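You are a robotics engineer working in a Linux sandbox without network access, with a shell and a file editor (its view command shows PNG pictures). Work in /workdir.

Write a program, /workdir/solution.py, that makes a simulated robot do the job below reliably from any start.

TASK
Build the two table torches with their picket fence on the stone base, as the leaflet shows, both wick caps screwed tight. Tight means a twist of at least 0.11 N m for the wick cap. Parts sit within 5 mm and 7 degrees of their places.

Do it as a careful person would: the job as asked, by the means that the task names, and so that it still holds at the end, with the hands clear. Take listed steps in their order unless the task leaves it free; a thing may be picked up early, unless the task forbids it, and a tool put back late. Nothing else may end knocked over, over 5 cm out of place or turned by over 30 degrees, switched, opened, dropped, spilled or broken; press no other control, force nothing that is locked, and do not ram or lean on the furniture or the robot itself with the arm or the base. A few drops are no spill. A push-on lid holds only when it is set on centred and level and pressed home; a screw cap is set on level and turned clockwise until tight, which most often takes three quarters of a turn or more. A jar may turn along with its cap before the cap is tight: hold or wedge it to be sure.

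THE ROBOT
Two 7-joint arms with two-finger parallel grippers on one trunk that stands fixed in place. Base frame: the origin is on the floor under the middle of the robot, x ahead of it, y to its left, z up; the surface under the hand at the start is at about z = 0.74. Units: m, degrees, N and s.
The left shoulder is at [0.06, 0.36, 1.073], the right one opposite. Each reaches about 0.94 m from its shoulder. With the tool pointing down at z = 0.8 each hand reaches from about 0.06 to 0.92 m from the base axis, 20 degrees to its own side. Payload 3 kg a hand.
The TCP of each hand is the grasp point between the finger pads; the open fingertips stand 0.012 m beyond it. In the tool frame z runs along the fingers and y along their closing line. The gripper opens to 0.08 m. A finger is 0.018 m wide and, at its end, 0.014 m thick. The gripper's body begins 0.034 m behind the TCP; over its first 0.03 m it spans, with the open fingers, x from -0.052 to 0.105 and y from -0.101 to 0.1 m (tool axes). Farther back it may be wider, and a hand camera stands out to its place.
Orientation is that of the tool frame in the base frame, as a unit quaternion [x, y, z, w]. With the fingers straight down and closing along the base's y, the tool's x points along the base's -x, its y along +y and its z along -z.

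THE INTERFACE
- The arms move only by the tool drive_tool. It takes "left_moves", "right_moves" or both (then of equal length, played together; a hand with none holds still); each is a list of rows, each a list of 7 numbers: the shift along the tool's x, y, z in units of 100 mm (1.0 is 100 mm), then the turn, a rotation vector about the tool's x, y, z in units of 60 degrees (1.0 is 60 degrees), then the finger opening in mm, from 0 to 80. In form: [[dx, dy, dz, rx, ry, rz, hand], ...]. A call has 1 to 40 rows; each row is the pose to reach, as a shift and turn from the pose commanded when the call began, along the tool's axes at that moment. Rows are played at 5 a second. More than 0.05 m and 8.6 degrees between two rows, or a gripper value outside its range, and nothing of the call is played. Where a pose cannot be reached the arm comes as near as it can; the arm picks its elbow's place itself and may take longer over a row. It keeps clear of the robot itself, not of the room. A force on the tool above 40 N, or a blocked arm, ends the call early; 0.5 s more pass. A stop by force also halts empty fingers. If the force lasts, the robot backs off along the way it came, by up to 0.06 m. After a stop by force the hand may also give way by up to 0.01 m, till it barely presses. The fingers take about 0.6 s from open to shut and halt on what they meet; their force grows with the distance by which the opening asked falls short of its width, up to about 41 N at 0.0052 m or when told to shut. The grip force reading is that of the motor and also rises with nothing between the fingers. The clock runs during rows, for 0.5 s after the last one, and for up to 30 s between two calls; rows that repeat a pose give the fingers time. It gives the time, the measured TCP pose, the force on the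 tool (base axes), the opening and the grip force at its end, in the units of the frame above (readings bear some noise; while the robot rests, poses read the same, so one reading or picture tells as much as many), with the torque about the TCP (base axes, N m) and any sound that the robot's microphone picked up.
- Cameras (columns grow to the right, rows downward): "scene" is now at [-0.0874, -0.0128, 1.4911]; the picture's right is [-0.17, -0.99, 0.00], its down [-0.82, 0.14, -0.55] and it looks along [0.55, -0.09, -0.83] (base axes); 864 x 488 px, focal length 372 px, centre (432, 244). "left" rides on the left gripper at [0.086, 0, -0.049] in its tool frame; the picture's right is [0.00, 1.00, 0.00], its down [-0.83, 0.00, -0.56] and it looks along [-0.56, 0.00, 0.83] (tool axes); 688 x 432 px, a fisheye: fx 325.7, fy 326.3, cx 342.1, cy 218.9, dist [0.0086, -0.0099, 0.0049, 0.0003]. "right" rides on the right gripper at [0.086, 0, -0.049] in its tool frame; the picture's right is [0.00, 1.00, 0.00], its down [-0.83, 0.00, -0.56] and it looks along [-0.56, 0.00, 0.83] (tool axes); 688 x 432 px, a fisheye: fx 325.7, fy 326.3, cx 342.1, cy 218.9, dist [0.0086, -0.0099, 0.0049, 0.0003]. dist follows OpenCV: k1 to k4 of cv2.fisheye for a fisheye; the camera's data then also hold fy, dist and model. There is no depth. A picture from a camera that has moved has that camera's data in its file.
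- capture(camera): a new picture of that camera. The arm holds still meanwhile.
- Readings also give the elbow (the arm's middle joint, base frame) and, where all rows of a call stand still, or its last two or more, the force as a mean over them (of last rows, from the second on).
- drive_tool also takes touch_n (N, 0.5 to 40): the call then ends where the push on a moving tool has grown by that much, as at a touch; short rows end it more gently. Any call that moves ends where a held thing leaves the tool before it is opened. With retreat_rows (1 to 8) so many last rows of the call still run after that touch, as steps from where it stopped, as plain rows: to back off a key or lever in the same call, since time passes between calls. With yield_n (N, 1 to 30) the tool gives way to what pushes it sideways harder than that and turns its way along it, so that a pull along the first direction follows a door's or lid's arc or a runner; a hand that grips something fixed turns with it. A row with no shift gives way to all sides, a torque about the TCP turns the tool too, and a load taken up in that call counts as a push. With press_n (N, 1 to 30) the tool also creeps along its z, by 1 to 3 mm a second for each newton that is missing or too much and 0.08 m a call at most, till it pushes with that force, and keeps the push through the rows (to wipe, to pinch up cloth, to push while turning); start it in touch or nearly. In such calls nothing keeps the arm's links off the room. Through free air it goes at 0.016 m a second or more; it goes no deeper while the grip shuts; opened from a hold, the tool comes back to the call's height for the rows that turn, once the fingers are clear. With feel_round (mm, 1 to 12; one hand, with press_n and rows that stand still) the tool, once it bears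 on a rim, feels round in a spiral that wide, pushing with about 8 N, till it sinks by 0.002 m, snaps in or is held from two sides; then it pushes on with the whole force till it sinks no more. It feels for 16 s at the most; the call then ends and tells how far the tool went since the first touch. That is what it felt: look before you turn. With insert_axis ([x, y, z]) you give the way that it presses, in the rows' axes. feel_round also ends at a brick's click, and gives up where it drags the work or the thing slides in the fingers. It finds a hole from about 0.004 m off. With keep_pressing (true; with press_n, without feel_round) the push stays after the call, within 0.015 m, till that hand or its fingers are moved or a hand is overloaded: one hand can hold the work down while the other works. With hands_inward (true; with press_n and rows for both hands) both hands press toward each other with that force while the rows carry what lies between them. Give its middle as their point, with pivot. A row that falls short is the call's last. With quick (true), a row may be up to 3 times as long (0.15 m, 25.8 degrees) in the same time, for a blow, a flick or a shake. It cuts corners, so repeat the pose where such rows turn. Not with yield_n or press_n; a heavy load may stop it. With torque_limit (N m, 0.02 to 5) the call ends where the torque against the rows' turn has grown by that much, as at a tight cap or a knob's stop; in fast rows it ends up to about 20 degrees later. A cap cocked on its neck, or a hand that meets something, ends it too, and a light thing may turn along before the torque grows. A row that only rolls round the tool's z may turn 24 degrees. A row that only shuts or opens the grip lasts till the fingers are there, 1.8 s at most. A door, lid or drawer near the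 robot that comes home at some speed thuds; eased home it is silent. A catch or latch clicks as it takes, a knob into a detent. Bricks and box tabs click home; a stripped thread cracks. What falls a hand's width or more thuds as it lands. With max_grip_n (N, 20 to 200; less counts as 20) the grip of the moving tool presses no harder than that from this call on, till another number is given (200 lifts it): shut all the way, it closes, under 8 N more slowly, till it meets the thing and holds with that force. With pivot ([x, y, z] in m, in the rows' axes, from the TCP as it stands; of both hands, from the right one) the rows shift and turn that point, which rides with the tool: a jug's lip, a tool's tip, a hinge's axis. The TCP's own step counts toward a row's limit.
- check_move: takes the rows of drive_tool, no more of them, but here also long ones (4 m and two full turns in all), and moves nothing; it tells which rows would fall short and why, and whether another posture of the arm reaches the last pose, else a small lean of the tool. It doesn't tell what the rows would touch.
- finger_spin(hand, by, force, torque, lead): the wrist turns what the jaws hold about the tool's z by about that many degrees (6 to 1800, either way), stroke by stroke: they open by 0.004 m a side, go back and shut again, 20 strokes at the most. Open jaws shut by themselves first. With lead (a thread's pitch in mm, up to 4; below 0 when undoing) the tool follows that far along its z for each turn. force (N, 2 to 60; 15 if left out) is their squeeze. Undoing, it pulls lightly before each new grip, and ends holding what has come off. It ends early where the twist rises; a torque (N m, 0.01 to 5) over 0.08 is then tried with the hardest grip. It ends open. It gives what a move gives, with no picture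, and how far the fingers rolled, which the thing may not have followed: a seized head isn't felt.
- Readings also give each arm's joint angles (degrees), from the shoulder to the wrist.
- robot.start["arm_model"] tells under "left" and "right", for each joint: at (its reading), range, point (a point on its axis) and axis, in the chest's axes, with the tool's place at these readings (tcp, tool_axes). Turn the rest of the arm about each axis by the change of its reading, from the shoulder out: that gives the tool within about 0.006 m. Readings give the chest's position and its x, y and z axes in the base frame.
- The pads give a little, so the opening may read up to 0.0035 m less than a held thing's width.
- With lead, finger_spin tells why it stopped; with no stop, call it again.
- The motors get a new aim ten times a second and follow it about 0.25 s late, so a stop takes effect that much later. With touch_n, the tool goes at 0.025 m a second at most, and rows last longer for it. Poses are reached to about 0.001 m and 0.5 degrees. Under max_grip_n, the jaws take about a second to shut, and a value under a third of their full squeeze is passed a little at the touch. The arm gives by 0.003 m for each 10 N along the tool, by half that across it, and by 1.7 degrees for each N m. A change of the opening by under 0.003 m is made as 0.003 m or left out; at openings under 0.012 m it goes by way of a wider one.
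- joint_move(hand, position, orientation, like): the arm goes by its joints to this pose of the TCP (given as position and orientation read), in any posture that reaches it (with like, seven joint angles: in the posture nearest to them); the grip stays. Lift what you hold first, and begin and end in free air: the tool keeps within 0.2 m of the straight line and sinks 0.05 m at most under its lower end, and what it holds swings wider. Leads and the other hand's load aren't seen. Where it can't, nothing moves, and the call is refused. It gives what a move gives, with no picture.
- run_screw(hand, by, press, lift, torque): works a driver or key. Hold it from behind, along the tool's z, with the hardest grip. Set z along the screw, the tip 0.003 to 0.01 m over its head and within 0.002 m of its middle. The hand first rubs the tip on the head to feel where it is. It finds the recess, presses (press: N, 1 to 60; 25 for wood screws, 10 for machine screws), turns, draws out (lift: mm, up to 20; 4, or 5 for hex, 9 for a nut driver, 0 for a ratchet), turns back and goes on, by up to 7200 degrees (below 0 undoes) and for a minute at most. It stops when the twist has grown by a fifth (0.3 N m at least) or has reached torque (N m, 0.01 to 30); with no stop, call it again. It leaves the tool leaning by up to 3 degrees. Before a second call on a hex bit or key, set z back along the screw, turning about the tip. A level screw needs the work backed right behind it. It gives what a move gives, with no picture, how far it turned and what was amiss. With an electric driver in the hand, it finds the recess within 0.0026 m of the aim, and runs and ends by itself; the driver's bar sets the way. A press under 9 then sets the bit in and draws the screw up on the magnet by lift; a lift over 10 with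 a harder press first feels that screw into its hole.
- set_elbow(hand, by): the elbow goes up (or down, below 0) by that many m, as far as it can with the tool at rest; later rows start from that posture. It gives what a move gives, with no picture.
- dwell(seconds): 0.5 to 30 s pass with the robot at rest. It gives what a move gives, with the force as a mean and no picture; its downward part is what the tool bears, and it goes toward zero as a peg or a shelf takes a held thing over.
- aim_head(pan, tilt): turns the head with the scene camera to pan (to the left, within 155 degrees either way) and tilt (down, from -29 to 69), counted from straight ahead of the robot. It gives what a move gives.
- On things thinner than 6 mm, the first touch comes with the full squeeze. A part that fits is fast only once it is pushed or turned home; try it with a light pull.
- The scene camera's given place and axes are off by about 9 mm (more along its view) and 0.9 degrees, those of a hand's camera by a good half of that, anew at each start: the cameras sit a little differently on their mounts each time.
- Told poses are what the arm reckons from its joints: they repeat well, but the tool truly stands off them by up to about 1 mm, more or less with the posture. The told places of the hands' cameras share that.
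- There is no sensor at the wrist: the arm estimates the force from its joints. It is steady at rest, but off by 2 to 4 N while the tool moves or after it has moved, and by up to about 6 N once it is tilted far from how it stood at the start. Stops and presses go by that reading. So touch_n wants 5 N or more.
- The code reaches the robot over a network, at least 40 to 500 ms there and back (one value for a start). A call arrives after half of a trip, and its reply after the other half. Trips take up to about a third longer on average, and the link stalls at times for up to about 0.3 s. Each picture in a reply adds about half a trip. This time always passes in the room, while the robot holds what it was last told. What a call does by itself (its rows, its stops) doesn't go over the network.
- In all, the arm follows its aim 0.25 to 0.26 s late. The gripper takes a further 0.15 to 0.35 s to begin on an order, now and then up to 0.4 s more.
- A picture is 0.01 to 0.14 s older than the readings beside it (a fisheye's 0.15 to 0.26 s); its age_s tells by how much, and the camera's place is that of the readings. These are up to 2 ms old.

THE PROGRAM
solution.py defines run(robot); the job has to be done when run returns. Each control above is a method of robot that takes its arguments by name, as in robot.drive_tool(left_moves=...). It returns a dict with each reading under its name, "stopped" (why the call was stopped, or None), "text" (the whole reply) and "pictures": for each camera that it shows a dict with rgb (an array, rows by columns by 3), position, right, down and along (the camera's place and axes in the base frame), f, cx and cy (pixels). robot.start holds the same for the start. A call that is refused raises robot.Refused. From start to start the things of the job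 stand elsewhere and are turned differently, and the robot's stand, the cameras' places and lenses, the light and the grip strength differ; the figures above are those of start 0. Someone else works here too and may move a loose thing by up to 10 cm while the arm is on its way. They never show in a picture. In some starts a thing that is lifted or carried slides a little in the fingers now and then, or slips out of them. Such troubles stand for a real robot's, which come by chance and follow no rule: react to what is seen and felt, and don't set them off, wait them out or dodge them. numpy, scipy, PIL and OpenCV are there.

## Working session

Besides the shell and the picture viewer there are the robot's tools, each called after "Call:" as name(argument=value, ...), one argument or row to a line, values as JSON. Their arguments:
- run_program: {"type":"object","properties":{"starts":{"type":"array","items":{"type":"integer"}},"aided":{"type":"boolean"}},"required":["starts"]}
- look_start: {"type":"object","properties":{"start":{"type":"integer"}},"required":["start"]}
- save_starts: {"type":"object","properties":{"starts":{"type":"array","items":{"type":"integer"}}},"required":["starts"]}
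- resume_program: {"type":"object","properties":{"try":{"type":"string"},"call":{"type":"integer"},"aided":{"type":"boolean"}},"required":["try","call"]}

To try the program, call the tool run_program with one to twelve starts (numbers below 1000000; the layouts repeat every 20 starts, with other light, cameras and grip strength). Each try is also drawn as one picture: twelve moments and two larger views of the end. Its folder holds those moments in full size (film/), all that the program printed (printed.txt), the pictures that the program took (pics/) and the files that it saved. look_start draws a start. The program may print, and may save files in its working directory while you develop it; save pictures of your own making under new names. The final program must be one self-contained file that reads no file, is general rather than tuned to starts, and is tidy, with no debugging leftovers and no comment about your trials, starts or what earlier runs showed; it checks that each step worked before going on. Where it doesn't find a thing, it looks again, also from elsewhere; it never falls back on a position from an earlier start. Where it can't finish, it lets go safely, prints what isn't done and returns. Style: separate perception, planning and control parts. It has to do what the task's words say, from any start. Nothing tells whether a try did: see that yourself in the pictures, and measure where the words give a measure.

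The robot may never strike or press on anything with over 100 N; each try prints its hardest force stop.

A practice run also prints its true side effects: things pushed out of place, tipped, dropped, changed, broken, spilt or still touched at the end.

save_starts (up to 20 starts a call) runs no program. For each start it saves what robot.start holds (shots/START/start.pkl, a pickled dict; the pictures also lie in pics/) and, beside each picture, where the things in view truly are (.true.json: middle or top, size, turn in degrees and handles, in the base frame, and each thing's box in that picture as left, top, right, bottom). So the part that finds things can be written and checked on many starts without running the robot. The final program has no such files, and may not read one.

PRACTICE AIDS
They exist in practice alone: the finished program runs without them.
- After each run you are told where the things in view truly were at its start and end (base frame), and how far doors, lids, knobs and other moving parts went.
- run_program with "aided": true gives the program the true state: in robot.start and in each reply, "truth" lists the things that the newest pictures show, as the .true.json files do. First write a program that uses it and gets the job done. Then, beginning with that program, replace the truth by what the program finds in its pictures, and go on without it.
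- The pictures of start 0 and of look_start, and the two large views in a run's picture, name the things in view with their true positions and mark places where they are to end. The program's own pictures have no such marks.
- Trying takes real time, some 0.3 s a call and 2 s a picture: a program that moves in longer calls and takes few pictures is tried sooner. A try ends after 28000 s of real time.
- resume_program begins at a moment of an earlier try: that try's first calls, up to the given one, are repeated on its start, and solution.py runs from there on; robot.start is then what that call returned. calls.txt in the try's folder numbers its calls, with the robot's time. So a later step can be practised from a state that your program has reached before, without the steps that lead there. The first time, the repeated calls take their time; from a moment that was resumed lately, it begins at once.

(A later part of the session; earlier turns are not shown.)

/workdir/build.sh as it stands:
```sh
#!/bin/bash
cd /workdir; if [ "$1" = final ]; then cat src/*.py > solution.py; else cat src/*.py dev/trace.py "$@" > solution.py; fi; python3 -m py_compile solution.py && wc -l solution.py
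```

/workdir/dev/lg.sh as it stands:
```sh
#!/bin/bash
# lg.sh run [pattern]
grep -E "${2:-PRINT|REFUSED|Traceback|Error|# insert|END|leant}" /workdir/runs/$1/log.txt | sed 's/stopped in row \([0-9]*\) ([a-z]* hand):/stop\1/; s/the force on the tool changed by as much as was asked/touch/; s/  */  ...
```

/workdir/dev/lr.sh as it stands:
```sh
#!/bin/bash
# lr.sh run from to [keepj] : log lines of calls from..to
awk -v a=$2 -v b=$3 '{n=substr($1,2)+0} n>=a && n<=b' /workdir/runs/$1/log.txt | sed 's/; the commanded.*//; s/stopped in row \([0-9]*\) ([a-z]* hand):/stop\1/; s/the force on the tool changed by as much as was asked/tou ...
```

```bash
cd /workdir; ./build.sh; ls runs | tail -20; df -h /workdir | tail -1; du -sh runs
```

```text
1810 solution.py
019_start10
019_start27
019_start3
019_start4
020_start100
020_start101
020_start104
020_start105
020_start109
020_start112
020_start117
020_start118
021_start1
021_start13
021_start14
021_start15
021_start16
021_start2
021_start6
021_start8
/dev/vda        252G  2.9G   79G   4% /
1.4G	runs
```

Call:
run_program(
  starts=[200,204,209,218,203,207,210,215],
)

```text
start 200: the program ran to its end; ended at 757 s after 302 calls; force stops 0; side effects: none; picture: runs/022_start200/film.png
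truly, at the start (base frame, m): small picket fence middle [0.316, 0.067, 0.779], turned -76.0 degrees; bamboo cane middle [0.398, 0.288, 0.816], turned -88.0 degrees; torch basket middle [0.321, 0.275, 0.784], turned -9.0 degrees; torch canister middle [0.552, -0.244, 0.773], turned -41.0 degrees; bamboo cane middle [0.401, 0.224, 0.816], turned -88.0 degrees; torch basket middle [0.541, 0.221, 0.784], turned 168.0 degrees; torch canister middle [0.376, -0.29, 0.773], turned 103.0 degrees; wick cap middle [0.359, -0.41, 0.756], turned 6.0 degrees; wick cap middle [0.492, -0.394, 0.756], turned 177.0 degrees; cane holder middle [0.399, 0.256, 0.755], turned -88.0 degrees; pink rugby ball middle [0.6, 0.36, 0.796], turned -87.0 degrees; leaflet middle [0.729, -0.26, 0.873], turned -87.0 degrees; torch base stone middle [0.45, -0.02, 0.758], turned -90.0 degrees
truly, at the end (base frame, m): small picket fence middle [0.447, -0.019, 0.815], turned -90.0 degrees; bamboo cane middle [0.45, -0.09, 0.818], turned -86.0 degrees; torch basket middle [0.45, 0.049, 0.91], turned -10.0 degrees; torch canister middle [0.45, 0.049, 0.944], turned -41.0 degrees; bamboo cane middle [0.45, 0.049, 0.818], turned -29.0 degrees; torch basket middle [0.45, -0.09, 0.91], turned 168.0 degrees; torch canister middle [0.45, -0.089, 0.944], turned 104.0 degrees; wick cap middle [0.45, 0.049, 0.983], turned 24.0 degrees; wick cap middle [0.45, -0.089, 0.983], turned -102.0 degrees; pink rugby ball middle [0.6, 0.36, 0.796], turned -87.0 degrees; cane holder middle [0.399, 0.256, 0.755], turned -88.0 degrees; leaflet middle [0.729, -0.26, 0.873], turned -87.0 degrees
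Trying to fit the left cap: the cap is no longer where it was.
Both torches are built and their caps are tight.

start 204: the program ran to its end; ended at 1999 s after 788 calls; force stops 0; side effects: none; picture: runs/022_start204/film.png
truly, at the start (base frame, m): small picket fence middle [0.471, -0.098, 0.779], turned 100.0 degrees; bamboo cane middle [0.593, 0.265, 0.816], turned -89.0 degrees; torch basket middle [0.496, 0.202, 0.784], turned -146.0 degrees; torch canister middle [0.768, 0.098, 0.773], turned 66.0 degrees; bamboo cane middle [0.595, 0.201, 0.816], turned -89.0 degrees; torch basket middle [0.552, 0.392, 0.784], turned -140.0 degrees; torch canister middle [0.674, -0.215, 0.773], turned -16.0 degrees; wick cap middle [0.486, -0.314, 0.756], turned -171.0 degrees; wick cap middle [0.465, -0.248, 0.756], turned -85.0 degrees; cane holder middle [0.594, 0.233, 0.755], turned -89.0 degrees; torch base stone middle [0.6, 0.03, 0.758], turned -90.0 degrees; pink rugby ball middle [0.75, 0.41, 0.796], turned -87.0 degrees; leaflet middle [0.935, -0.205, 0.873], turned -84.0 degrees
truly, at the end (base frame, m): small picket fence middle [0.598, 0.03, 0.815], turned -90.0 degrees; bamboo cane middle [0.6, -0.04, 0.818], turned -87.0 degrees; torch basket middle [0.6, -0.041, 0.91], turned -144.0 degrees; torch canister middle [0.6, -0.04, 0.944], turned -136.0 degrees; bamboo cane middle [0.6, 0.1, 0.818], turned -13.0 degrees; torch basket middle [0.601, 0.1, 0.91], turned -136.0 degrees; torch canister middle [0.6, 0.099, 0.944], turned -15.0 degrees; wick cap middle [0.601, -0.04, 0.983], turned -154.0 degrees; wick cap middle [0.6, 0.099, 0.983], turned -65.0 degrees; pink rugby ball middle [0.75, 0.41, 0.796], turned -87.0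 degrees; cane holder middle [0.594, 0.233, 0.755], turned -89.0 degrees
Trying to fit the right canister: stopped in row 6 (right hand): the held thing left the tool; the commanded pose is now the measured one.
Trying to fit the right canister: stopped in row 12 (right hand): the held thing left the tool; the commanded pose is now the measured one.
Trying to fit the left cap: stopped in row 9 (right hand): the held thing left the tool; the commanded pose is now the measured one.
Trying to fit the left cap: stopped in row 15 (right hand): the arm was blocked (forearm on something outside); the commanded pose is now the measured one.
Trying to fit the right cap: the cap is not seen on its seat.
Trying to fit the right cap: the cap is no longer where it was.
Trying to fit the right cap: the cap is no longer where it was.
Trying to fit the right cap: stopped in row 15 (right hand): the held thing left the tool; the commanded pose is now the measured one.
Trying to fit the right cap: the cap is no longer where it was.
Trying to fit the right cap: there is no clear way for the cap.
Trying to fit the right cap: stopped in row 12 (right hand): the arm was blocked (forearm on something outside); the commanded pose is now the measured one.
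Both torches are built and their caps are tight.

start 209: the program ran to its end; ended at 819 s after 312 calls; force stops 0; side effects: none; picture: runs/022_start209/film.png
truly, at the start (base frame, m): small picket fence middle [0.361, -0.092, 0.779], turned -115.0 degrees; bamboo cane middle [0.491, 0.288, 0.816], turned -52.0 degrees; torch basket middle [0.397, 0.351, 0.784], turned 173.0 degrees; torch canister middle [0.473, -0.374, 0.773], turned -8.0 degrees; bamboo cane middle [0.53, 0.237, 0.816], turned -52.0 degrees; torch basket middle [0.516, 0.394, 0.784], turned -42.0 degrees; torch canister middle [0.601, -0.158, 0.773], turned 38.0 degrees; wick cap middle [0.619, 0.053, 0.756], turned -124.0 degrees; wick cap middle [0.461, -0.264, 0.756], turned -57.0 degrees; cane holder middle [0.51, 0.263, 0.755], turned -52.0 degrees; leaflet middle [0.781, -0.202, 0.873], turned -90.0 degrees; torch base stone middle [0.5, 0.03, 0.758], turned -90.0 degrees; pink rugby ball middle [0.65, 0.41, 0.796], turned -87.0 degrees
truly, at the end (base frame, m): small picket fence middle [0.497, 0.031, 0.815], turned -90.0 degrees; bamboo cane middle [0.5, -0.04, 0.818], turned -55.0 degrees; torch basket middle [0.501, -0.04, 0.91], turned 158.0 degrees; torch canister middle [0.5, -0.041, 0.944], turned 8.0 degrees; bamboo cane middle [0.5, 0.1, 0.818], turned -21.0 degrees; torch basket middle [0.5, 0.099, 0.91], turned -44.0 degrees; torch canister middle [0.5, 0.099, 0.944], turned 38.0 degrees; wick cap middle [0.5, -0.041, 0.983], turned -103.0 degrees; wick cap middle [0.5, 0.099, 0.983], turned -71.0 degrees; pink rugby ball middle [0.65, 0.41, 0.796], turned -87.0 degrees; cane holder middle [0.51, 0.263, 0.755], turned -52.0 degrees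; leaflet middle [0.781, -0.202, 0.873], turned -90.0 degrees
Trying to fit the left basket: the basket is no longer where it was.
Both torches are built and their caps are tight.

start 218: the program ran to its end; ended at 730 s after 273 calls; force stops 0; side effects: none; picture: runs/022_start218/film.png
truly, at the start (base frame, m): small picket fence middle [0.637, -0.007, 0.779], turned -99.0 degrees; bamboo cane middle [0.76, 0.267, 0.816], turned -76.0 degrees; torch basket middle [0.624, 0.199, 0.784], turned 130.0 degrees; torch canister middle [0.73, -0.271, 0.773], turned 24.0 degrees; bamboo cane middle [0.775, 0.205, 0.816], turned -76.0 degrees; torch basket middle [0.632, 0.297, 0.784], turned 2.0 degrees; torch canister middle [0.596, -0.256, 0.773], turned -98.0 degrees; wick cap middle [0.723, -0.199, 0.756], turned 39.0 degrees; wick cap middle [0.642, -0.181, 0.756], turned 178.0 degrees; cane holder middle [0.768, 0.236, 0.755], turned -76.0 degrees; torch base stone middle [0.75, -0.02, 0.758], turned -90.0 degrees; pink rugby ball middle [0.9, 0.36, 0.796], turned -87.0 degrees
truly, at the end (base frame, m): small picket fence middle [0.748, -0.02, 0.815], turned -90.0 degrees; bamboo cane middle [0.75, 0.05, 0.818], turned -46.0 degrees; torch basket middle [0.75, 0.05, 0.91], turned 85.0 degrees; torch canister middle [0.749, -0.091, 0.944], turned 53.0 degrees; bamboo cane middle [0.75, -0.09, 0.818], turned -79.0 degrees; torch basket middle [0.751, -0.09, 0.91], turned 1.0 degrees; torch canister middle [0.749, 0.05, 0.944], turned -99.0 degrees; wick cap middle [0.749, -0.091, 0.983], turned -48.0 degrees; wick cap middle [0.749, 0.05, 0.983], turned 180.0 degrees; cane holder middle [0.768, 0.236, 0.755], turned -76.0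 degrees
Both torches are built and their caps are tight.

start 203: the program ran to its end; ended at 919 s after 331 calls; force stops 0; side effects: none; picture: runs/022_start203/film.png
truly, at the start (base frame, m): small picket fence middle [0.38, 0.001, 0.779], turned 84.0 degrees; bamboo cane middle [0.507, 0.246, 0.816], turned -71.0 degrees; torch basket middle [0.396, 0.181, 0.784], turned -142.0 degrees; torch canister middle [0.484, -0.308, 0.773], turned 120.0 degrees; bamboo cane middle [0.527, 0.185, 0.816], turned -71.0 degrees; torch basket middle [0.394, 0.297, 0.784], turned -5.0 degrees; torch canister middle [0.389, -0.215, 0.773], turned -81.0 degrees; wick cap middle [0.474, -0.402, 0.756], turned -50.0 degrees; wick cap middle [0.316, -0.344, 0.756], turned -144.0 degrees; pink rugby ball middle [0.65, 0.36, 0.796], turned -87.0 degrees; cane holder middle [0.517, 0.216, 0.755], turned -71.0 degrees; torch base stone middle [0.5, -0.02, 0.758], turned -90.0 degrees
truly, at the end (base frame, m): small picket fence middle [0.497, -0.021, 0.815], turned -90.0 degrees; bamboo cane middle [0.5, -0.09, 0.818], turned -74.0 degrees; torch basket middle [0.5, 0.049, 0.91], turned -97.0 degrees; torch canister middle [0.499, 0.049, 0.944], turned 120.0 degrees; bamboo cane middle [0.5, 0.05, 0.818], turned -146.0 degrees; torch basket middle [0.499, -0.09, 0.91], turned -19.0 degrees; torch canister middle [0.499, -0.09, 0.944], turned -80.0 degrees; wick cap middle [0.499, 0.049, 0.983], turned -50.0 degrees; wick cap middle [0.499, -0.09, 0.983], turned -143.0 degrees; pink rugby ball middle [0.65, 0.36, 0.796], turned -87.0 degrees; cane holder middle [0.517, 0.216, 0.755], turned -71.0 degrees; leaflet middle [0.833, -0.289, 0.873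], turned -78.0 degrees
Trying to fit the left basket: stopped in row 7 (left hand): the held thing left the tool; the commanded pose is now the measured one.
Trying to fit the left basket: the hand met something on its way to the basket.
Both torches are built and their caps are tight.

start 207: the program ran to its end; ended at 717 s after 276 calls; force stops 0; side effects: none; picture: runs/022_start207/film.png
truly, at the start (base frame, m): small picket fence middle [0.382, -0.015, 0.779], turned -96.0 degrees; bamboo cane middle [0.548, 0.245, 0.816], turned -84.0 degrees; torch basket middle [0.455, 0.257, 0.784], turned -139.0 degrees; torch canister middle [0.571, -0.242, 0.773], turned -3.0 degrees; bamboo cane middle [0.554, 0.181, 0.816], turned -84.0 degrees; torch basket middle [0.421, 0.359, 0.784], turned 91.0 degrees; torch canister middle [0.666, -0.237, 0.773], turned -78.0 degrees; wick cap middle [0.454, 0.067, 0.756], turned -47.0 degrees; wick cap middle [0.449, -0.009, 0.756], turned 69.0 degrees; cane holder middle [0.551, 0.213, 0.755], turned -84.0 degrees; torch base stone middle [0.55, -0.02, 0.758], turned -90.0 degrees; pink rugby ball middle [0.7, 0.36, 0.796], turned -87.0 degrees; leaflet middle [0.898, -0.285, 0.873], turned -91.0 degrees
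truly, at the end (base frame, m): small picket fence middle [0.548, -0.02, 0.815], turned -90.0 degrees; bamboo cane middle [0.55, -0.09, 0.818], turned -84.0 degrees; torch basket middle [0.55, 0.051, 0.91], turned -109.0 degrees; torch canister middle [0.548, -0.09, 0.944], turned -4.0 degrees; bamboo cane middle [0.55, 0.05, 0.818], turned -145.0 degrees; torch basket middle [0.549, -0.09, 0.91], turned 60.0 degrees; torch canister middle [0.55, 0.05, 0.944], turned -79.0 degrees; wick cap middle [0.55, 0.05, 0.983], turned -47.0 degrees; wick cap middle [0.548, -0.09, 0.983], turned 68.0 degrees; pink rugby ball middle [0.7, 0.36, 0.796], turned -87.0 degrees; cane holder middle [0.551, 0.213, 0.755], turned -84.0 degrees; leaflet middle [0.898, -0.285, 0.873], turned -91.0 degrees
Both torches are built and their caps are tight.

start 210: the program ran to its end; ended at 911 s after 368 calls; force stops 0; side effects: none; picture: runs/022_start210/film.png
truly, at the start (base frame, m): small picket fence middle [0.365, 0.051, 0.779], turned -83.0 degrees; bamboo cane middle [0.437, 0.358, 0.816], turned -83.0 degrees; torch basket middle [0.486, 0.212, 0.784], turned 98.0 degrees; torch canister middle [0.492, -0.368, 0.773], turned 122.0 degrees; bamboo cane middle [0.444, 0.294, 0.816], turned -83.0 degrees; torch basket middle [0.351, 0.243, 0.784], turned -12.0 degrees; torch canister middle [0.571, -0.171, 0.773], turned -79.0 degrees; wick cap middle [0.472, -0.142, 0.756], turned 148.0 degrees; wick cap middle [0.426, -0.286, 0.756], turned -84.0 degrees; pink rugby ball middle [0.65, 0.41, 0.796], turned -87.0 degrees; leaflet middle [0.776, -0.177, 0.873], turned -92.0 degrees; cane holder middle [0.44, 0.326, 0.755], turned -83.0 degrees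; torch base stone middle [0.5, 0.03, 0.758], turned -90.0 degrees
truly, at the end (base frame, m): small picket fence middle [0.497, 0.029, 0.815], turned -89.0 degrees; bamboo cane middle [0.501, -0.04, 0.818], turned -79.0 degrees; torch basket middle [0.5, 0.1, 0.91], turned 147.0 degrees; torch canister middle [0.501, -0.041, 0.944], turned 62.0 degrees; bamboo cane middle [0.5, 0.1, 0.818], turned -22.0 degrees; torch basket middle [0.501, -0.041, 0.91], turned -103.0 degrees; torch canister middle [0.479, -0.346, 0.773], turned -99.0 degrees; wick cap middle [0.472, -0.142, 0.756], turned 148.0 degrees; wick cap middle [0.479, -0.346, 0.819], turned -117.0 degrees; pink rugby ball middle [0.65, 0.41, 0.796], turned -87.0 degrees; cane holder middle [0.44, 0.326, 0.755], turned -83.0 degrees; leaflet middle [0.776, -0.177, 0.873], turned -92.0 degrees
Trying to fit the left cap: the cap is not seen on its seat.
Trying to fit the left cap: the hand met something on its way to the cap.
Trying to fit the left cap: the cap is no longer where it was.
Trying to fit the left cap: the cap is no longer where it was.
Trying to fit the left cap: stopped in row 19 (right hand): the arm was blocked (forearm on something outside); the commanded pose is now the measured one.
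Trying to fit the left cap: stopped in row 5 (right hand): the arm was blocked (forearm on something outside); the commanded pose is now the measured one.
Trying to fit the left cap: stopped in row 5 (right hand): the arm was blocked (forearm on something outside); the commanded pose is now the measured one.
Trying to fit the left cap: stopped in row 3 (right hand): the arm was blocked (forearm on something outside); the commanded pose is now the measured one.
Not done: fit the left cap, tighten the left cap, fit the right cap, tighten the right cap.

start 215: the program ran to its end; ended at 870 s after 319 calls; force stops 0; side effects: none; picture: runs/022_start215/film.png
truly, at the start (base frame, m): small picket fence middle [0.421, -0.027, 0.779], turned -82.0 degrees; bamboo cane middle [0.579, 0.216, 0.816], turned -108.0 degrees; torch basket middle [0.426, 0.216, 0.784], turned 129.0 degrees; torch canister middle [0.628, -0.183, 0.773], turned -17.0 degrees; bamboo cane middle [0.559, 0.155, 0.816], turned -108.0 degrees; torch basket middle [0.544, 0.356, 0.784], turned -30.0 degrees; torch canister middle [0.458, -0.422, 0.773], turned 13.0 degrees; wick cap middle [0.39, -0.255, 0.756], turned 32.0 degrees; wick cap middle [0.631, -0.335, 0.756], turned -133.0 degrees; cane holder middle [0.569, 0.186, 0.755], turned -108.0 degrees; torch base stone middle [0.55, -0.02, 0.758], turned -90.0 degrees; pink rugby ball middle [0.7, 0.36, 0.796], turned -87.0 degrees; leaflet middle [0.862, -0.247, 0.873], turned -97.0 degrees
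truly, at the end (base frame, m): small picket fence middle [0.548, -0.019, 0.815], turned -90.0 degrees; bamboo cane middle [0.55, 0.051, 0.818], turned -123.0 degrees; torch basket middle [0.551, -0.09, 0.91], turned 99.0 degrees; torch canister middle [0.549, 0.051, 0.944], turned -3.0 degrees; bamboo cane middle [0.55, -0.09, 0.818], turned -141.0 degrees; torch basket middle [0.55, 0.051, 0.91], turned -30.0 degrees; torch canister middle [0.55, -0.091, 0.944], turned -78.0 degrees; wick cap middle [0.549, 0.051, 0.983], turned 31.0 degrees; wick cap middle [0.549, -0.091, 0.983], turned -133.0 degrees; pink rugby ball middle [0.7, 0.36, 0.796], turned -87.0 degrees; cane holder middle [0.569, 0.185, 0.755], turned -108.0 degrees; leaflet middle [0.862, -0.247, 0.873], turned -97.0 degrees
Trying to fit the right canister: stopped in row 15 (right hand): the held thing left the tool; the commanded pose is now the measured one.
Both torches are built and their caps are tight.
```

```bash
cd /workdir; dev/lg.sh 022_start210 'PRINT|REFUSED|Traceback|# |END' 250
```

```text
[28 46] # find_parts ['cane -6,26', 'fence -13,2', 'basket -15,21', 'basket -1,18', 'canister -1,-40', 'canister 7,-20', 'cap -3,-17', 'cap -7,-32', 'cane -6,33'] cpu 15.0
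[28 46] # map_room (3788, array([-560., 630.]), None) cpu 1.3
[28 46] # way_to_seat l cane at [-6. 26.] l0 y-60 p0 sk0 o44 -> [-0. 7.] l0 y0 p0 z0.870 cost 0.60 via 000 cpu 1.7
[33 83] # lowest_carry 0.970 cpu 0.1
[42 102] # insert ('cane', 'foot-seat 0.1') cpu 0.2
[47 111] # way_to_seat l cane at [-6. 33.] l3 y0 p0 sk0 o44 -> [ 0. -7.] l0 y0 p0 z0.870 cost 0.34 via 000 cpu 0.9
[52 122] # lowest_carry 1.030 cpu 0.2
[61 144] # insert ('cane', 'foot-seat 0.2') cpu 0.3
[65 153] # way_to_seat l fence at [-13. 2.] l0 y-82 p0 sk0 o30 -> [0. 0.] l0 y-89 p0 z0.846 cost 2.64 via 000 cpu 0.2
[70 166] # lowest_carry 0.976 cpu 0.1
[79 188] # insert ('fence', 'foot-seat 1.7') cpu 0.5
[83 197] # way_to_seat l basket at [-1. 18.] l0 y-45 p0 sk0 o75 -> [-0. 7.] l0 y0 p0 z0.936 cost 0.55 via 000 cpu 2.3
[88 210] # lowest_carry 0.976 cpu 0.0
[97 230] # insert ('basket', 'foot-seat 0.8') cpu 0.4
[101 238] # way_to_seat l basket at [-15. 21.] l0 y120 p0 sk0 o75 -> [ 0. -7.] l0 y30 p0 z0.936 cost 1.09 via 100 cpu 1.7
[106 254] # lowest_carry 1.051 cpu 0.1
[115 276] # insert ('basket', 'foot-seat 0.6') cpu 0.5
[120 286] # way_to_seat r canister at [ 7. -20.] l0 y-15 p0 sk0 o64 -> [-0. 7.] l0 y0 p0 z0.965 cost 0.43 via 000 cpu 2.4
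[125 299] # lowest_carry 1.035 cpu 0.1
[134 321] # insert ('canister', 'foot-seat 1.6') cpu 0.4
[138 329] # way_to_seat r canister at [ -1. -40.] l0 y90 p0 sk0 o64 -> [ 0. -7.] l0 y30 p0 z0.965 cost 0.93 via 100 cpu 1.3
[143 343] # lowest_carry 1.035 cpu 0.1
[152 366] # insert ('canister', 'foot-seat 1.4') cpu 0.4
[157 375] # way_to_seat r cap at [ -7. -32.] l0 y0 p0 sk0 o54 -> [-0. 7.] l0 y0 p0 z0.991 cost 0.48 via 000 cpu 1.6
[162 388] # lowest_carry 1.031 cpu 0.0
[171 409] # insert ('cap', 'foot-seat 0.5') cpu 0.3
[176 415] PRINT Trying to fit the left cap: the cap is not seen on its seat.
[202 460] # find_parts ['cap -3,-17'] cpu 11.5
[222 509] # find_parts ['cap -3,-17'] cpu 17.9
[222 509] # map_room (3637, array([-555., 630.]), None) cpu 2.0
[222 509] # ready ('cap', 'r cap at [0. 8.] l1 y90 p0 sk0 o54 -> [ -9. -36.] l0 y105 p0 z0.758 cost 1.63 via 010') cpu 13.4
[225 546] PRINT Trying to fit the left cap: the hand met something on its way to the cap.
[249 588] # find_parts ['cap -3,-17'] cpu 11.2
[269 636] # find_parts ['cap -3,-17'] cpu 18.3
[269 636] # map_room (3631, array([-555., 630.]), None) cpu 2.1
[269 636] # ready ('cap', 'r cap at [0. 8.] l1 y90 p0 sk0 o54 -> [ -9. -29.] l0 y90 p0 z0.758 cost 1.34 via 000') cpu 12.2
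[274 678] # lowest_carry 1.017 cpu 0.0
[283 707] # way_to_seat r cap at [ -9. -29.] l0 y0 p0 sk0 o54 -> [-0. 7.] l0 y0 p0 z0.991 cost 0.55 via 000 cpu 1.9
[285 712] PRINT Trying to fit the left cap: the cap is no longer where it was.
[309 754] # find_parts ['cap -3,-17', 'cap lean 9 hd -74 z 8 -8,-31'] cpu 11.4
[309 754] # map_room (3975, array([-550., 630.]), None) cpu 1.1
[309 754] # ready ('cap', 'r cap at [ -8. -31.] l9 y91 p0 sk15 o47 -> [ -1. -39.] l0 y-90 p9 z0.748 cost 2.40 via 000') cpu 8.8
[311 781] PRINT Trying to fit the left cap: the cap is no longer where it was.
[336 826] # find_parts ['cap -3,-17', 'cap lean 90 hd 83 z 3 -8,-32'] cpu 11.2
[336 826] # map_room (3979, array([-555., 630.]), None) cpu 1.2
[336 826] # ready ('cap', 'r cap at [ -8. -32.] l90 y83 p24 sk0 o46 -> [ -2. -40.] l12 y90 p-54 z0.769 cost 4.76 via 000') cpu 6.5
[341 860] # lowest_carry 0.824 cpu 0.0
[348 878] PRINT Trying to fit the left cap: stop19 the arm was blocked (forearm on something outside); the commanded pose is now the measured one.
[362 901] PRINT Trying to fit the left cap: stop5 the arm was blocked (forearm on something outside); the commanded pose is now the measured one.
[364 904] PRINT Trying to fit the left cap: stop5 the arm was blocked (forearm on something outside); the commanded pose is now the measured one.
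[366 907] PRINT Trying to fit the left cap: stop3 the arm was blocked (forearm on something outside); the commanded pose is now the measured one.
[368 910] PRINT Not done: fit the left cap, tighten the left cap, fit the right cap, tighten the right cap.
[368 910] END cpu 184
```

View /workdir/runs/022_start210/film.png

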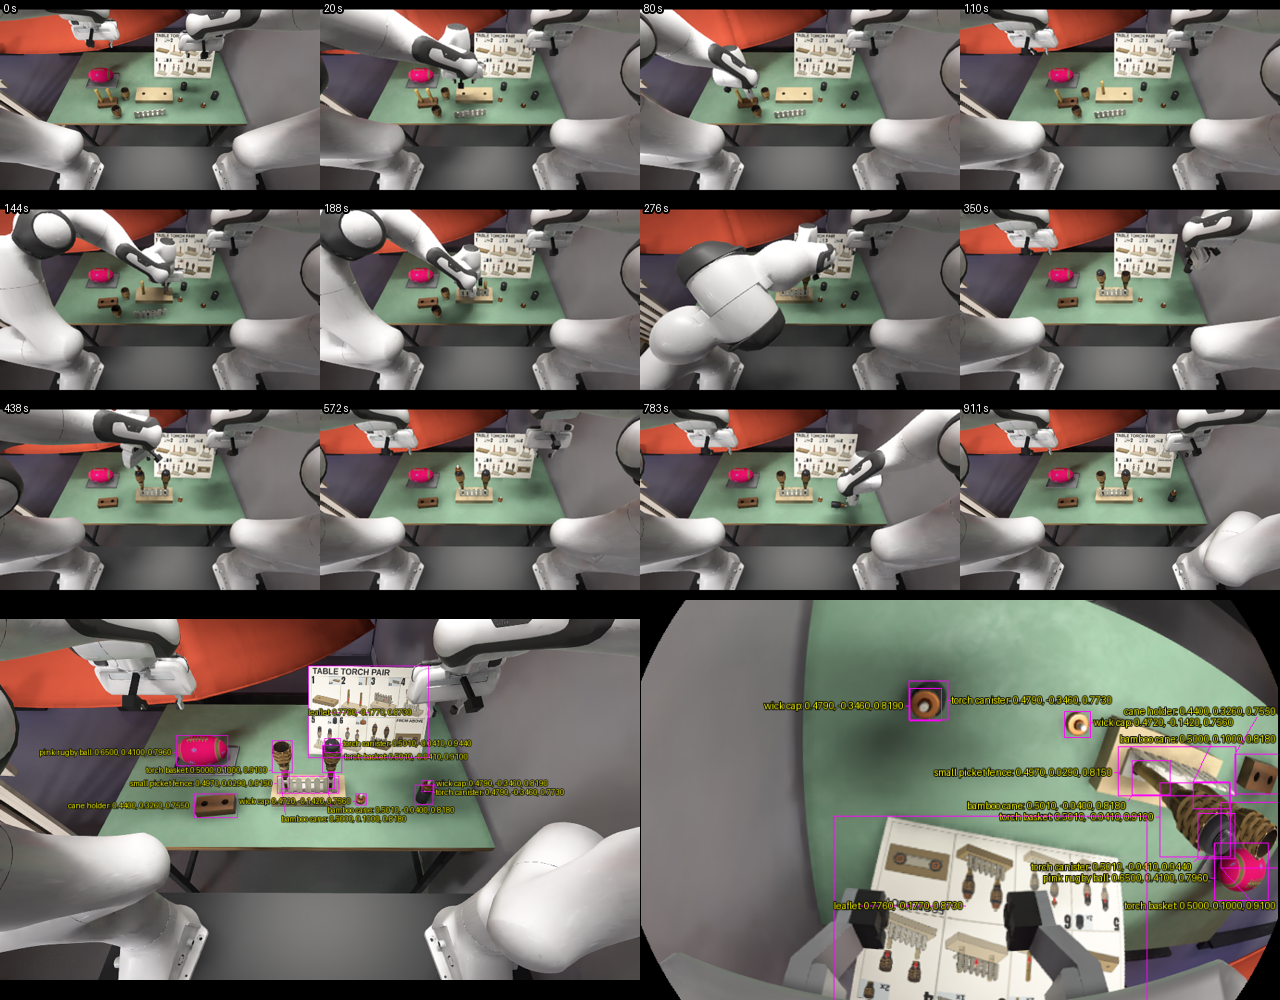

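```bash
cd /workdir; W=220 dev/lr.sh 022_start210 162 176; echo; W=220 dev/lr.sh 022_start210 222 225 | tail -22
```

```text
[162 388] r drive T p=[ 428.2 -285.2 757.4] yaw 0.1 pit 0.1 w=53.6 F=[-1.6, 0.4, -1.2] 
[162 388] # lowest_carry 1.031 cpu 0.0
[163 390] r drive p=[ 428.3 -285.2 757.4] yaw 0.1 pit 0.2 w=30.8 F=[-1.6, 0.2, -1.4] 
[164 395] r drive p=[ 428.7 -285.7 1031.5] yaw 0.1 pit 0.2 w=30.8 F=[0.0, 0.9, -3.7] 
[165 399] r drive p=[ 501.6 100.7 1031.9] yaw -0.2 pit -0.1 w=30.8 F=[0.6, -1.4, -2.6] 
[166 401] r drive p=[ 502.3 61.5 1019.2] yaw -0.2 pit -0.1 w=30.8 F=[-0.6, 1.6, -0.9] 
[167 401] capture right
[168 403] r drive p=[ 501.8 102.1 1018. ] yaw -0.2 pit 0.3 w=30.8 F=[-0.2, -1.5, -2.7] 
[169 403] capture right
[169 403] fit cap HELD n2 sup 0.98 at [ 500.8 102.3 1000.9] lean 0.3 yaw -0.3 by [ 0.4 0.2 -0.3] [0. 0.4 0. ] 
[169 403] fit stone n2 sup 0.99 at [500.1 30.9 740. ] lean 0.0 yaw 0.1 by [0.1 0.1 0. ] [ 0. 0. -0.] 
[169 403] fit canister n2 sup 0.88 at [502.2 101.6 910.2] lean 1.1 yaw 15.4 by [-0.2 0.3 0.1] [-0.1 -0. 0. ] 
[169 403] fit canister n2 sup 0.91 at [501.6 102.1 910.6] lean 0.6 yaw 15.4 by [-0.6 1. 0.4] [ 0.7 -0. -0. ] 
[170 406] r drive p=[ 501.8 102.5 1000.6] yaw -0.2 pit 0.9 w=30.8 F=[0.5, 1.7, -2.2] 
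[171 409] r drive T p=[502.3 102.2 991.2] yaw -0.2 pit 0.3 w=30.8 F=[-1.3, 1.4, -0.3, -0.02, 0.09]  stop10 touch
[171 409] # insert ('cap', 'foot-seat 0.5') cpu 0.3
[172 411] r drive p=[502.3 102.3 991.3] yaw -0.2 pit 0.3 w=53.6 F=[-1.2, 1.8, -1.4, -0.03, 0.08] 
[173 413] r drive p=[ 502.3 101.5 1036. ] yaw -0.2 pit 0.3 w=53.6 F=[0.9, -0.1, -3.7] 
[174 413] capture right
[174 413] fit cap n1 sup 0.26 at [499.4 102.2 970.8] lean 0.4 yaw -0.3 by [-1.9 0.5 -2.7] [ 0. -0.4 0. ] 
[174 413] fit cap n1 sup 0.39 at [498.6 107.1 973.4] lean 13.8 yaw 0.3 by [-2.7 5.4 -0.1] [-12.6 -5.8 0. ] 
[175 415] r drive p=[ 501.7 61.6 1055.7] yaw -0.2 pit 0.5 w=53.6 F=[0.6, -0.9, -3.1] 
[176 415] capture right
[176 415] fit cap n2 sup 0.34 at [499.6 102.7 971.8] lean 0.7 yaw -0.3 by [-1.7 1. -1.7] [-0.6 -0.4 0. ] 
[176 415] fit cap n2 sup 0.42 at [499.8 106.9 973.2] lean 13.0 yaw 0.2 by [-1.6 5.2 -0.3] [-11.8 -5.6 0. ] 
[176 415] PRINT Trying to fit the left cap: the cap is not seen on its seat.

[222 509] fit cap n18 sup 0.22 at [422.7 306.8 792. ] lean 90.0 yaw 93.8 by [6.3 0. 5. ] [ 0. -3.8 0. ] 
[222 509] fit cap n18 sup 0.23 at [424.5 296.4 790.8] lean 94.4 yaw 90.7 by [-4.2 1.2 3.2] [-4.3 -0.7 -0.2] 
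[222 509] fit cap n18 sup 0.29 at [805.3 349.1 740. ] lean 0.0 yaw 0.0 by [-5.9 -1.5 0. ] [0. 0. 0.] 
[222 509] fit cap n18 sup 0.30 at [806.1 349.3 738.4] lean 1.5 yaw 0.0 by [-5.1 -1.2 -1.6] [-1.4 -0.5 0. ] 
[222 509] fit cap n18 sup 0.32 at [431. 278.7 740. ] lean 0.0 yaw 0.0 by [-0.2 -6.8 0. ] [0. 0. 0.] 
[222 509] fit cap n18 sup 0.39 at [430.5 278.8 753.8] lean 5.3 yaw 0.1 by [-0.6 -6.8 13.8] [-4.9 -2.1 0. ] 
[222 509] fit cap n18 sup 0.30 at [715.4 22.1 776. ] lean 0.0 yaw 0.0 by [ 4.2 -3.4 0. ] [0. 0. 0.] 
[222 509] fit cap n18 sup 0.32 at [717.3 23.6 773.4] lean 18.7 yaw -1.0 by [ 6.2 -1.9 -2.6] [ 6.6 -17.5 0. ] 
[222 509] fit cap n18 sup 0.20 at [460.4 129.3 776. ] lean 0.0 yaw 0.0 by [ 4.2 -1.2 0. ] [0. 0. 0.] 
[222 509] fit cap n18 sup 0.20 at [460.7 129.8 773.5] lean 7.2 yaw 0.1 by [ 4.6 -0.8 -2.5] [-6.9 -2.2 0. ] 
[222 509] fit cap n18 sup 0.27 at [428.4 274.7 776. ] lean 0.0 yaw 0.0 by [7.3 4.2 0. ] [0. 0. 0.] 
[222 509] fit cap n18 sup 0.27 at [429. 275.5 773.6] lean 2.4 yaw 0.0 by [ 7.8 5. -2.4] [0.9 2.2 0. ] 
[222 509] # find_parts ['cap -3,-17'] cpu 17.9
[222 509] fit cap n18 sup 0.40 at [500.5 102.6 968. ] lean 0.5 yaw 0.0 by [ 0.4 1.5 -5.5] [-0.1 -0.4 -0. ] 
[222 509] fit cap n18 sup 0.86 at [501.8 110.3 974.1] lean 1.4 yaw 0.0 by [1.7 9.2 0.6] [-0.9 -1. 0. ] 
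[222 509] # map_room (3637, array([-555., 630.]), None) cpu 2.0
[222 509] # ready ('cap', 'r cap at [0. 8.] l1 y90 p0 sk0 o54 -> [ -9. -36.] l0 y105 p0 z0.758 cost 1.63 via 010') cpu 13.4
[223 543] r drive p=[ 501.8 111.2 1077.9] yaw 90.0 pit 0.2 w=53.6 F=[-1.1, 2.4, -4.8] 
[224 543] capture right
[224 543] fit cap n1 sup 0.87 at [501.9 110.9 974.1] lean 1.4 yaw 0.0 by [0.1 0.6 0. ] [-0. -0. -0.] 
[225 546] r drive T p=[ 502.3 110.1 1064.7] yaw 90.0 pit -0.3 w=53.6 F=[0.4, 0.6, -0.6]  stop6 touch
[225 546] PRINT Trying to fit the left cap: the hand met something on its way to the cap.
```

```bash
cd /workdir; W=260 dev/lr.sh 022_start210 338 368 j | grep -v "fit "
```

```text
[338 851] capture right
[339 858] r drive T p=[ 419.6 -273.9 758.8] yaw 83.6 pit 24.0 w=47.1 F=[0.8, -0.7, -0.5] j=[13, 19, 0, 151, 87, 22, -155]
[340 858] capture right
[341 860] r drive T p=[ 419.6 -269.6 758.6] yaw 83.6 pit 24.0 w=47.1 F=[0.4, -1.5, -2.8] j=[14, 19, 1, 150, 87, 22, -154]
[341 860] # lowest_carry 0.824 cpu 0.0
[342 862] r drive p=[ 419.6 -269.5 759.2] yaw 83.6 pit 24.0 w=39.1 F=[0.6, -0.3, -2.5] j=[14, 19, 1, 151, 87, 22, -154]
[343 864] r drive p=[ 419.4 -269. 823.5] yaw 83.6 pit 24.0 w=39.1 F=[-0.4, 1.7, -5.2] j=[15, 5, -1, 157, 70, 24, -136]
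[344 868] r drive p=[ 481.3 -367.9 824.3] yaw 89.9 pit -54.0 w=39.1 F=[0.9, 0.2, -0.7] j=[54, 25, -37, 140, -49, 51, -30]
[345 869] r drive T p=[ 481.4 -367.6 812.7] yaw 89.9 pit -53.8 w=31.2 F=[0.1, 0.1, 0.5] j=[55, 28, -38, 140, -48, 49, -30] stop4 touch
[346 871] r drive p=[ 481.4 -367.6 812.8] yaw 89.9 pit -53.7 w=46.0 F=[-0.5, 0.3, -0.6] j=[54, 28, -38, 140, -48, 49, -30]
[347 874] r drive p=[ 481.3 -367.7 857.9] yaw 89.9 pit -53.7 w=46.0 F=[-1.3, 2.2, -1.3] j=[56, 19, -40, 141, -50, 55, -33]
[348 878] r drive p=[ 513.6 -317.6 1077.7] yaw 7.4 pit -4.0 w=46.0 F=[0.3, 0.4, -2.5] j=[53, -19, -43, 132, -18, 68, 12] the right forearm leant on something, up to 11 N stop19 the arm was blocked (forearm on something outside)
[349 880] l drive p=[ 496.5 384.9 1080.1] yaw 0.2 pit -19.7 w=75.2 F=[0.5, 1.1, -0.3] j=[-26, -8, 23, 123, 2, 84, -5] the right forearm leant on something, up to 11 N
[350 880] capture left
[351 883] l drive p=[ 466.2 385.7 1060.5] yaw -70.3 pit 0.1 w=75.2 F=[-0.1, -1.9, -0.2] j=[-15, -24, 11, 145, 5, 60, -78]
[352 883] capture left
[353 886] l drive p=[ 466.4 135.3 1053.8] yaw -79.7 pit -0.1 w=75.2 F=[0.9, -0.1, -0.8] j=[-3, -15, 31, 136, 9, 58, -58] the right forearm leant on something, up to 10 N
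[354 886] capture left
[355 890] l drive p=[ 425.8 75.8 1055. ] yaw -0.3 pit 0.1 w=75.2 F=[-0.3, -0.1, 0.0] j=[-12, -20, 47, 135, 16, 59, 25] the right forearm leant on something, up to 5 N
[356 890] capture left
[357 894] l drive p=[ 466.3 76.3 1055.1] yaw 55.1 pit -0.2 w=75.2 F=[-1.1, -0.5, -0.7] j=[-26, -16, 58, 130, 16, 59, 78] the right forearm leant on something, up to 4 N
[358 894] capture left
[359 897] l drive p=[ 516. 385.2 1080.2] yaw -0.1 pit -0.2 w=75.2 F=[0.7, -1.6, -1.6] j=[-26, -17, 22, 134, 7, 62, -9] the right forearm leant on something, up to 7 N
[360 898] r drive p=[ 496.5 -314.6 1079.8] yaw -0.2 pit -19.8 w=46.0 F=[1.1, 0.4, -2.0] j=[54, -10, -47, 123, -4, 84, 11]
[361 898] capture right
[362 901] r drive p=[ 485.9 -313.9 1072.4] yaw 25.7 pit -13.0 w=46.0 F=[-1.5, 0.8, -1.1] j=[57, -19, -46, 130, -14, 77, -8] the right forearm leant on something, up to 43 N stop5 the arm was blocked (forearm on something outside)
[363 902] r drive p=[ 485.9 -313.9 1072.4] yaw 25.7 pit -13.0 w=46.0 F=[-1.4, 0.6, -1.1] j=[57, -19, -46, 130, -14, 77, -8] the right forearm leant on something, up to 7 N
[364 904] r drive p=[ 499.3 -312.3 1074.7] yaw 14.6 pit -7.9 w=46.0 F=[-1.9, 0.4, -2.5] j=[54, -19, -43, 131, -15, 72, 4] the right forearm leant on something, up to 35 N stop5 the arm was blocked (forearm on something outside)
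[365 905] r drive p=[ 499.3 -312.2 1074.7] yaw 14.6 pit -7.9 w=46.0 F=[-1.8, 0.7, -2.6] j=[54, -19, -43, 132, -15, 72, 4] the right forearm leant on something, up to 8 N
[366 907] r drive p=[ 501.8 -310.7 1074.1] yaw 12.1 pit -6.8 w=46.0 F=[0.0, -1.2, -0.9] j=[53, -19, -43, 132, -14, 70, 6] the right forearm leant on something, up to 39 N stop3 the arm was blocked (forearm on something outside)
[367 908] r drive p=[ 501.8 -310.6 1074.1] yaw 12.1 pit -6.8 w=46.0 F=[-0.1, -1.2, -0.7] j=[53, -19, -43, 132, -14, 70, 6] the right forearm leant on something, up to 12 N
[368 910] r drive p=[ 503.7 -310. 1073.2] yaw 10.2 pit -5.9 w=46.0 F=[-0.5, 1.0, -2.1] j=[46, -18, -37, 132, -12, 68, 6] the right forearm leant on something, up to 42 N stop3 the arm was blocked (forearm on something outside)
[368 910] END cpu 184
```

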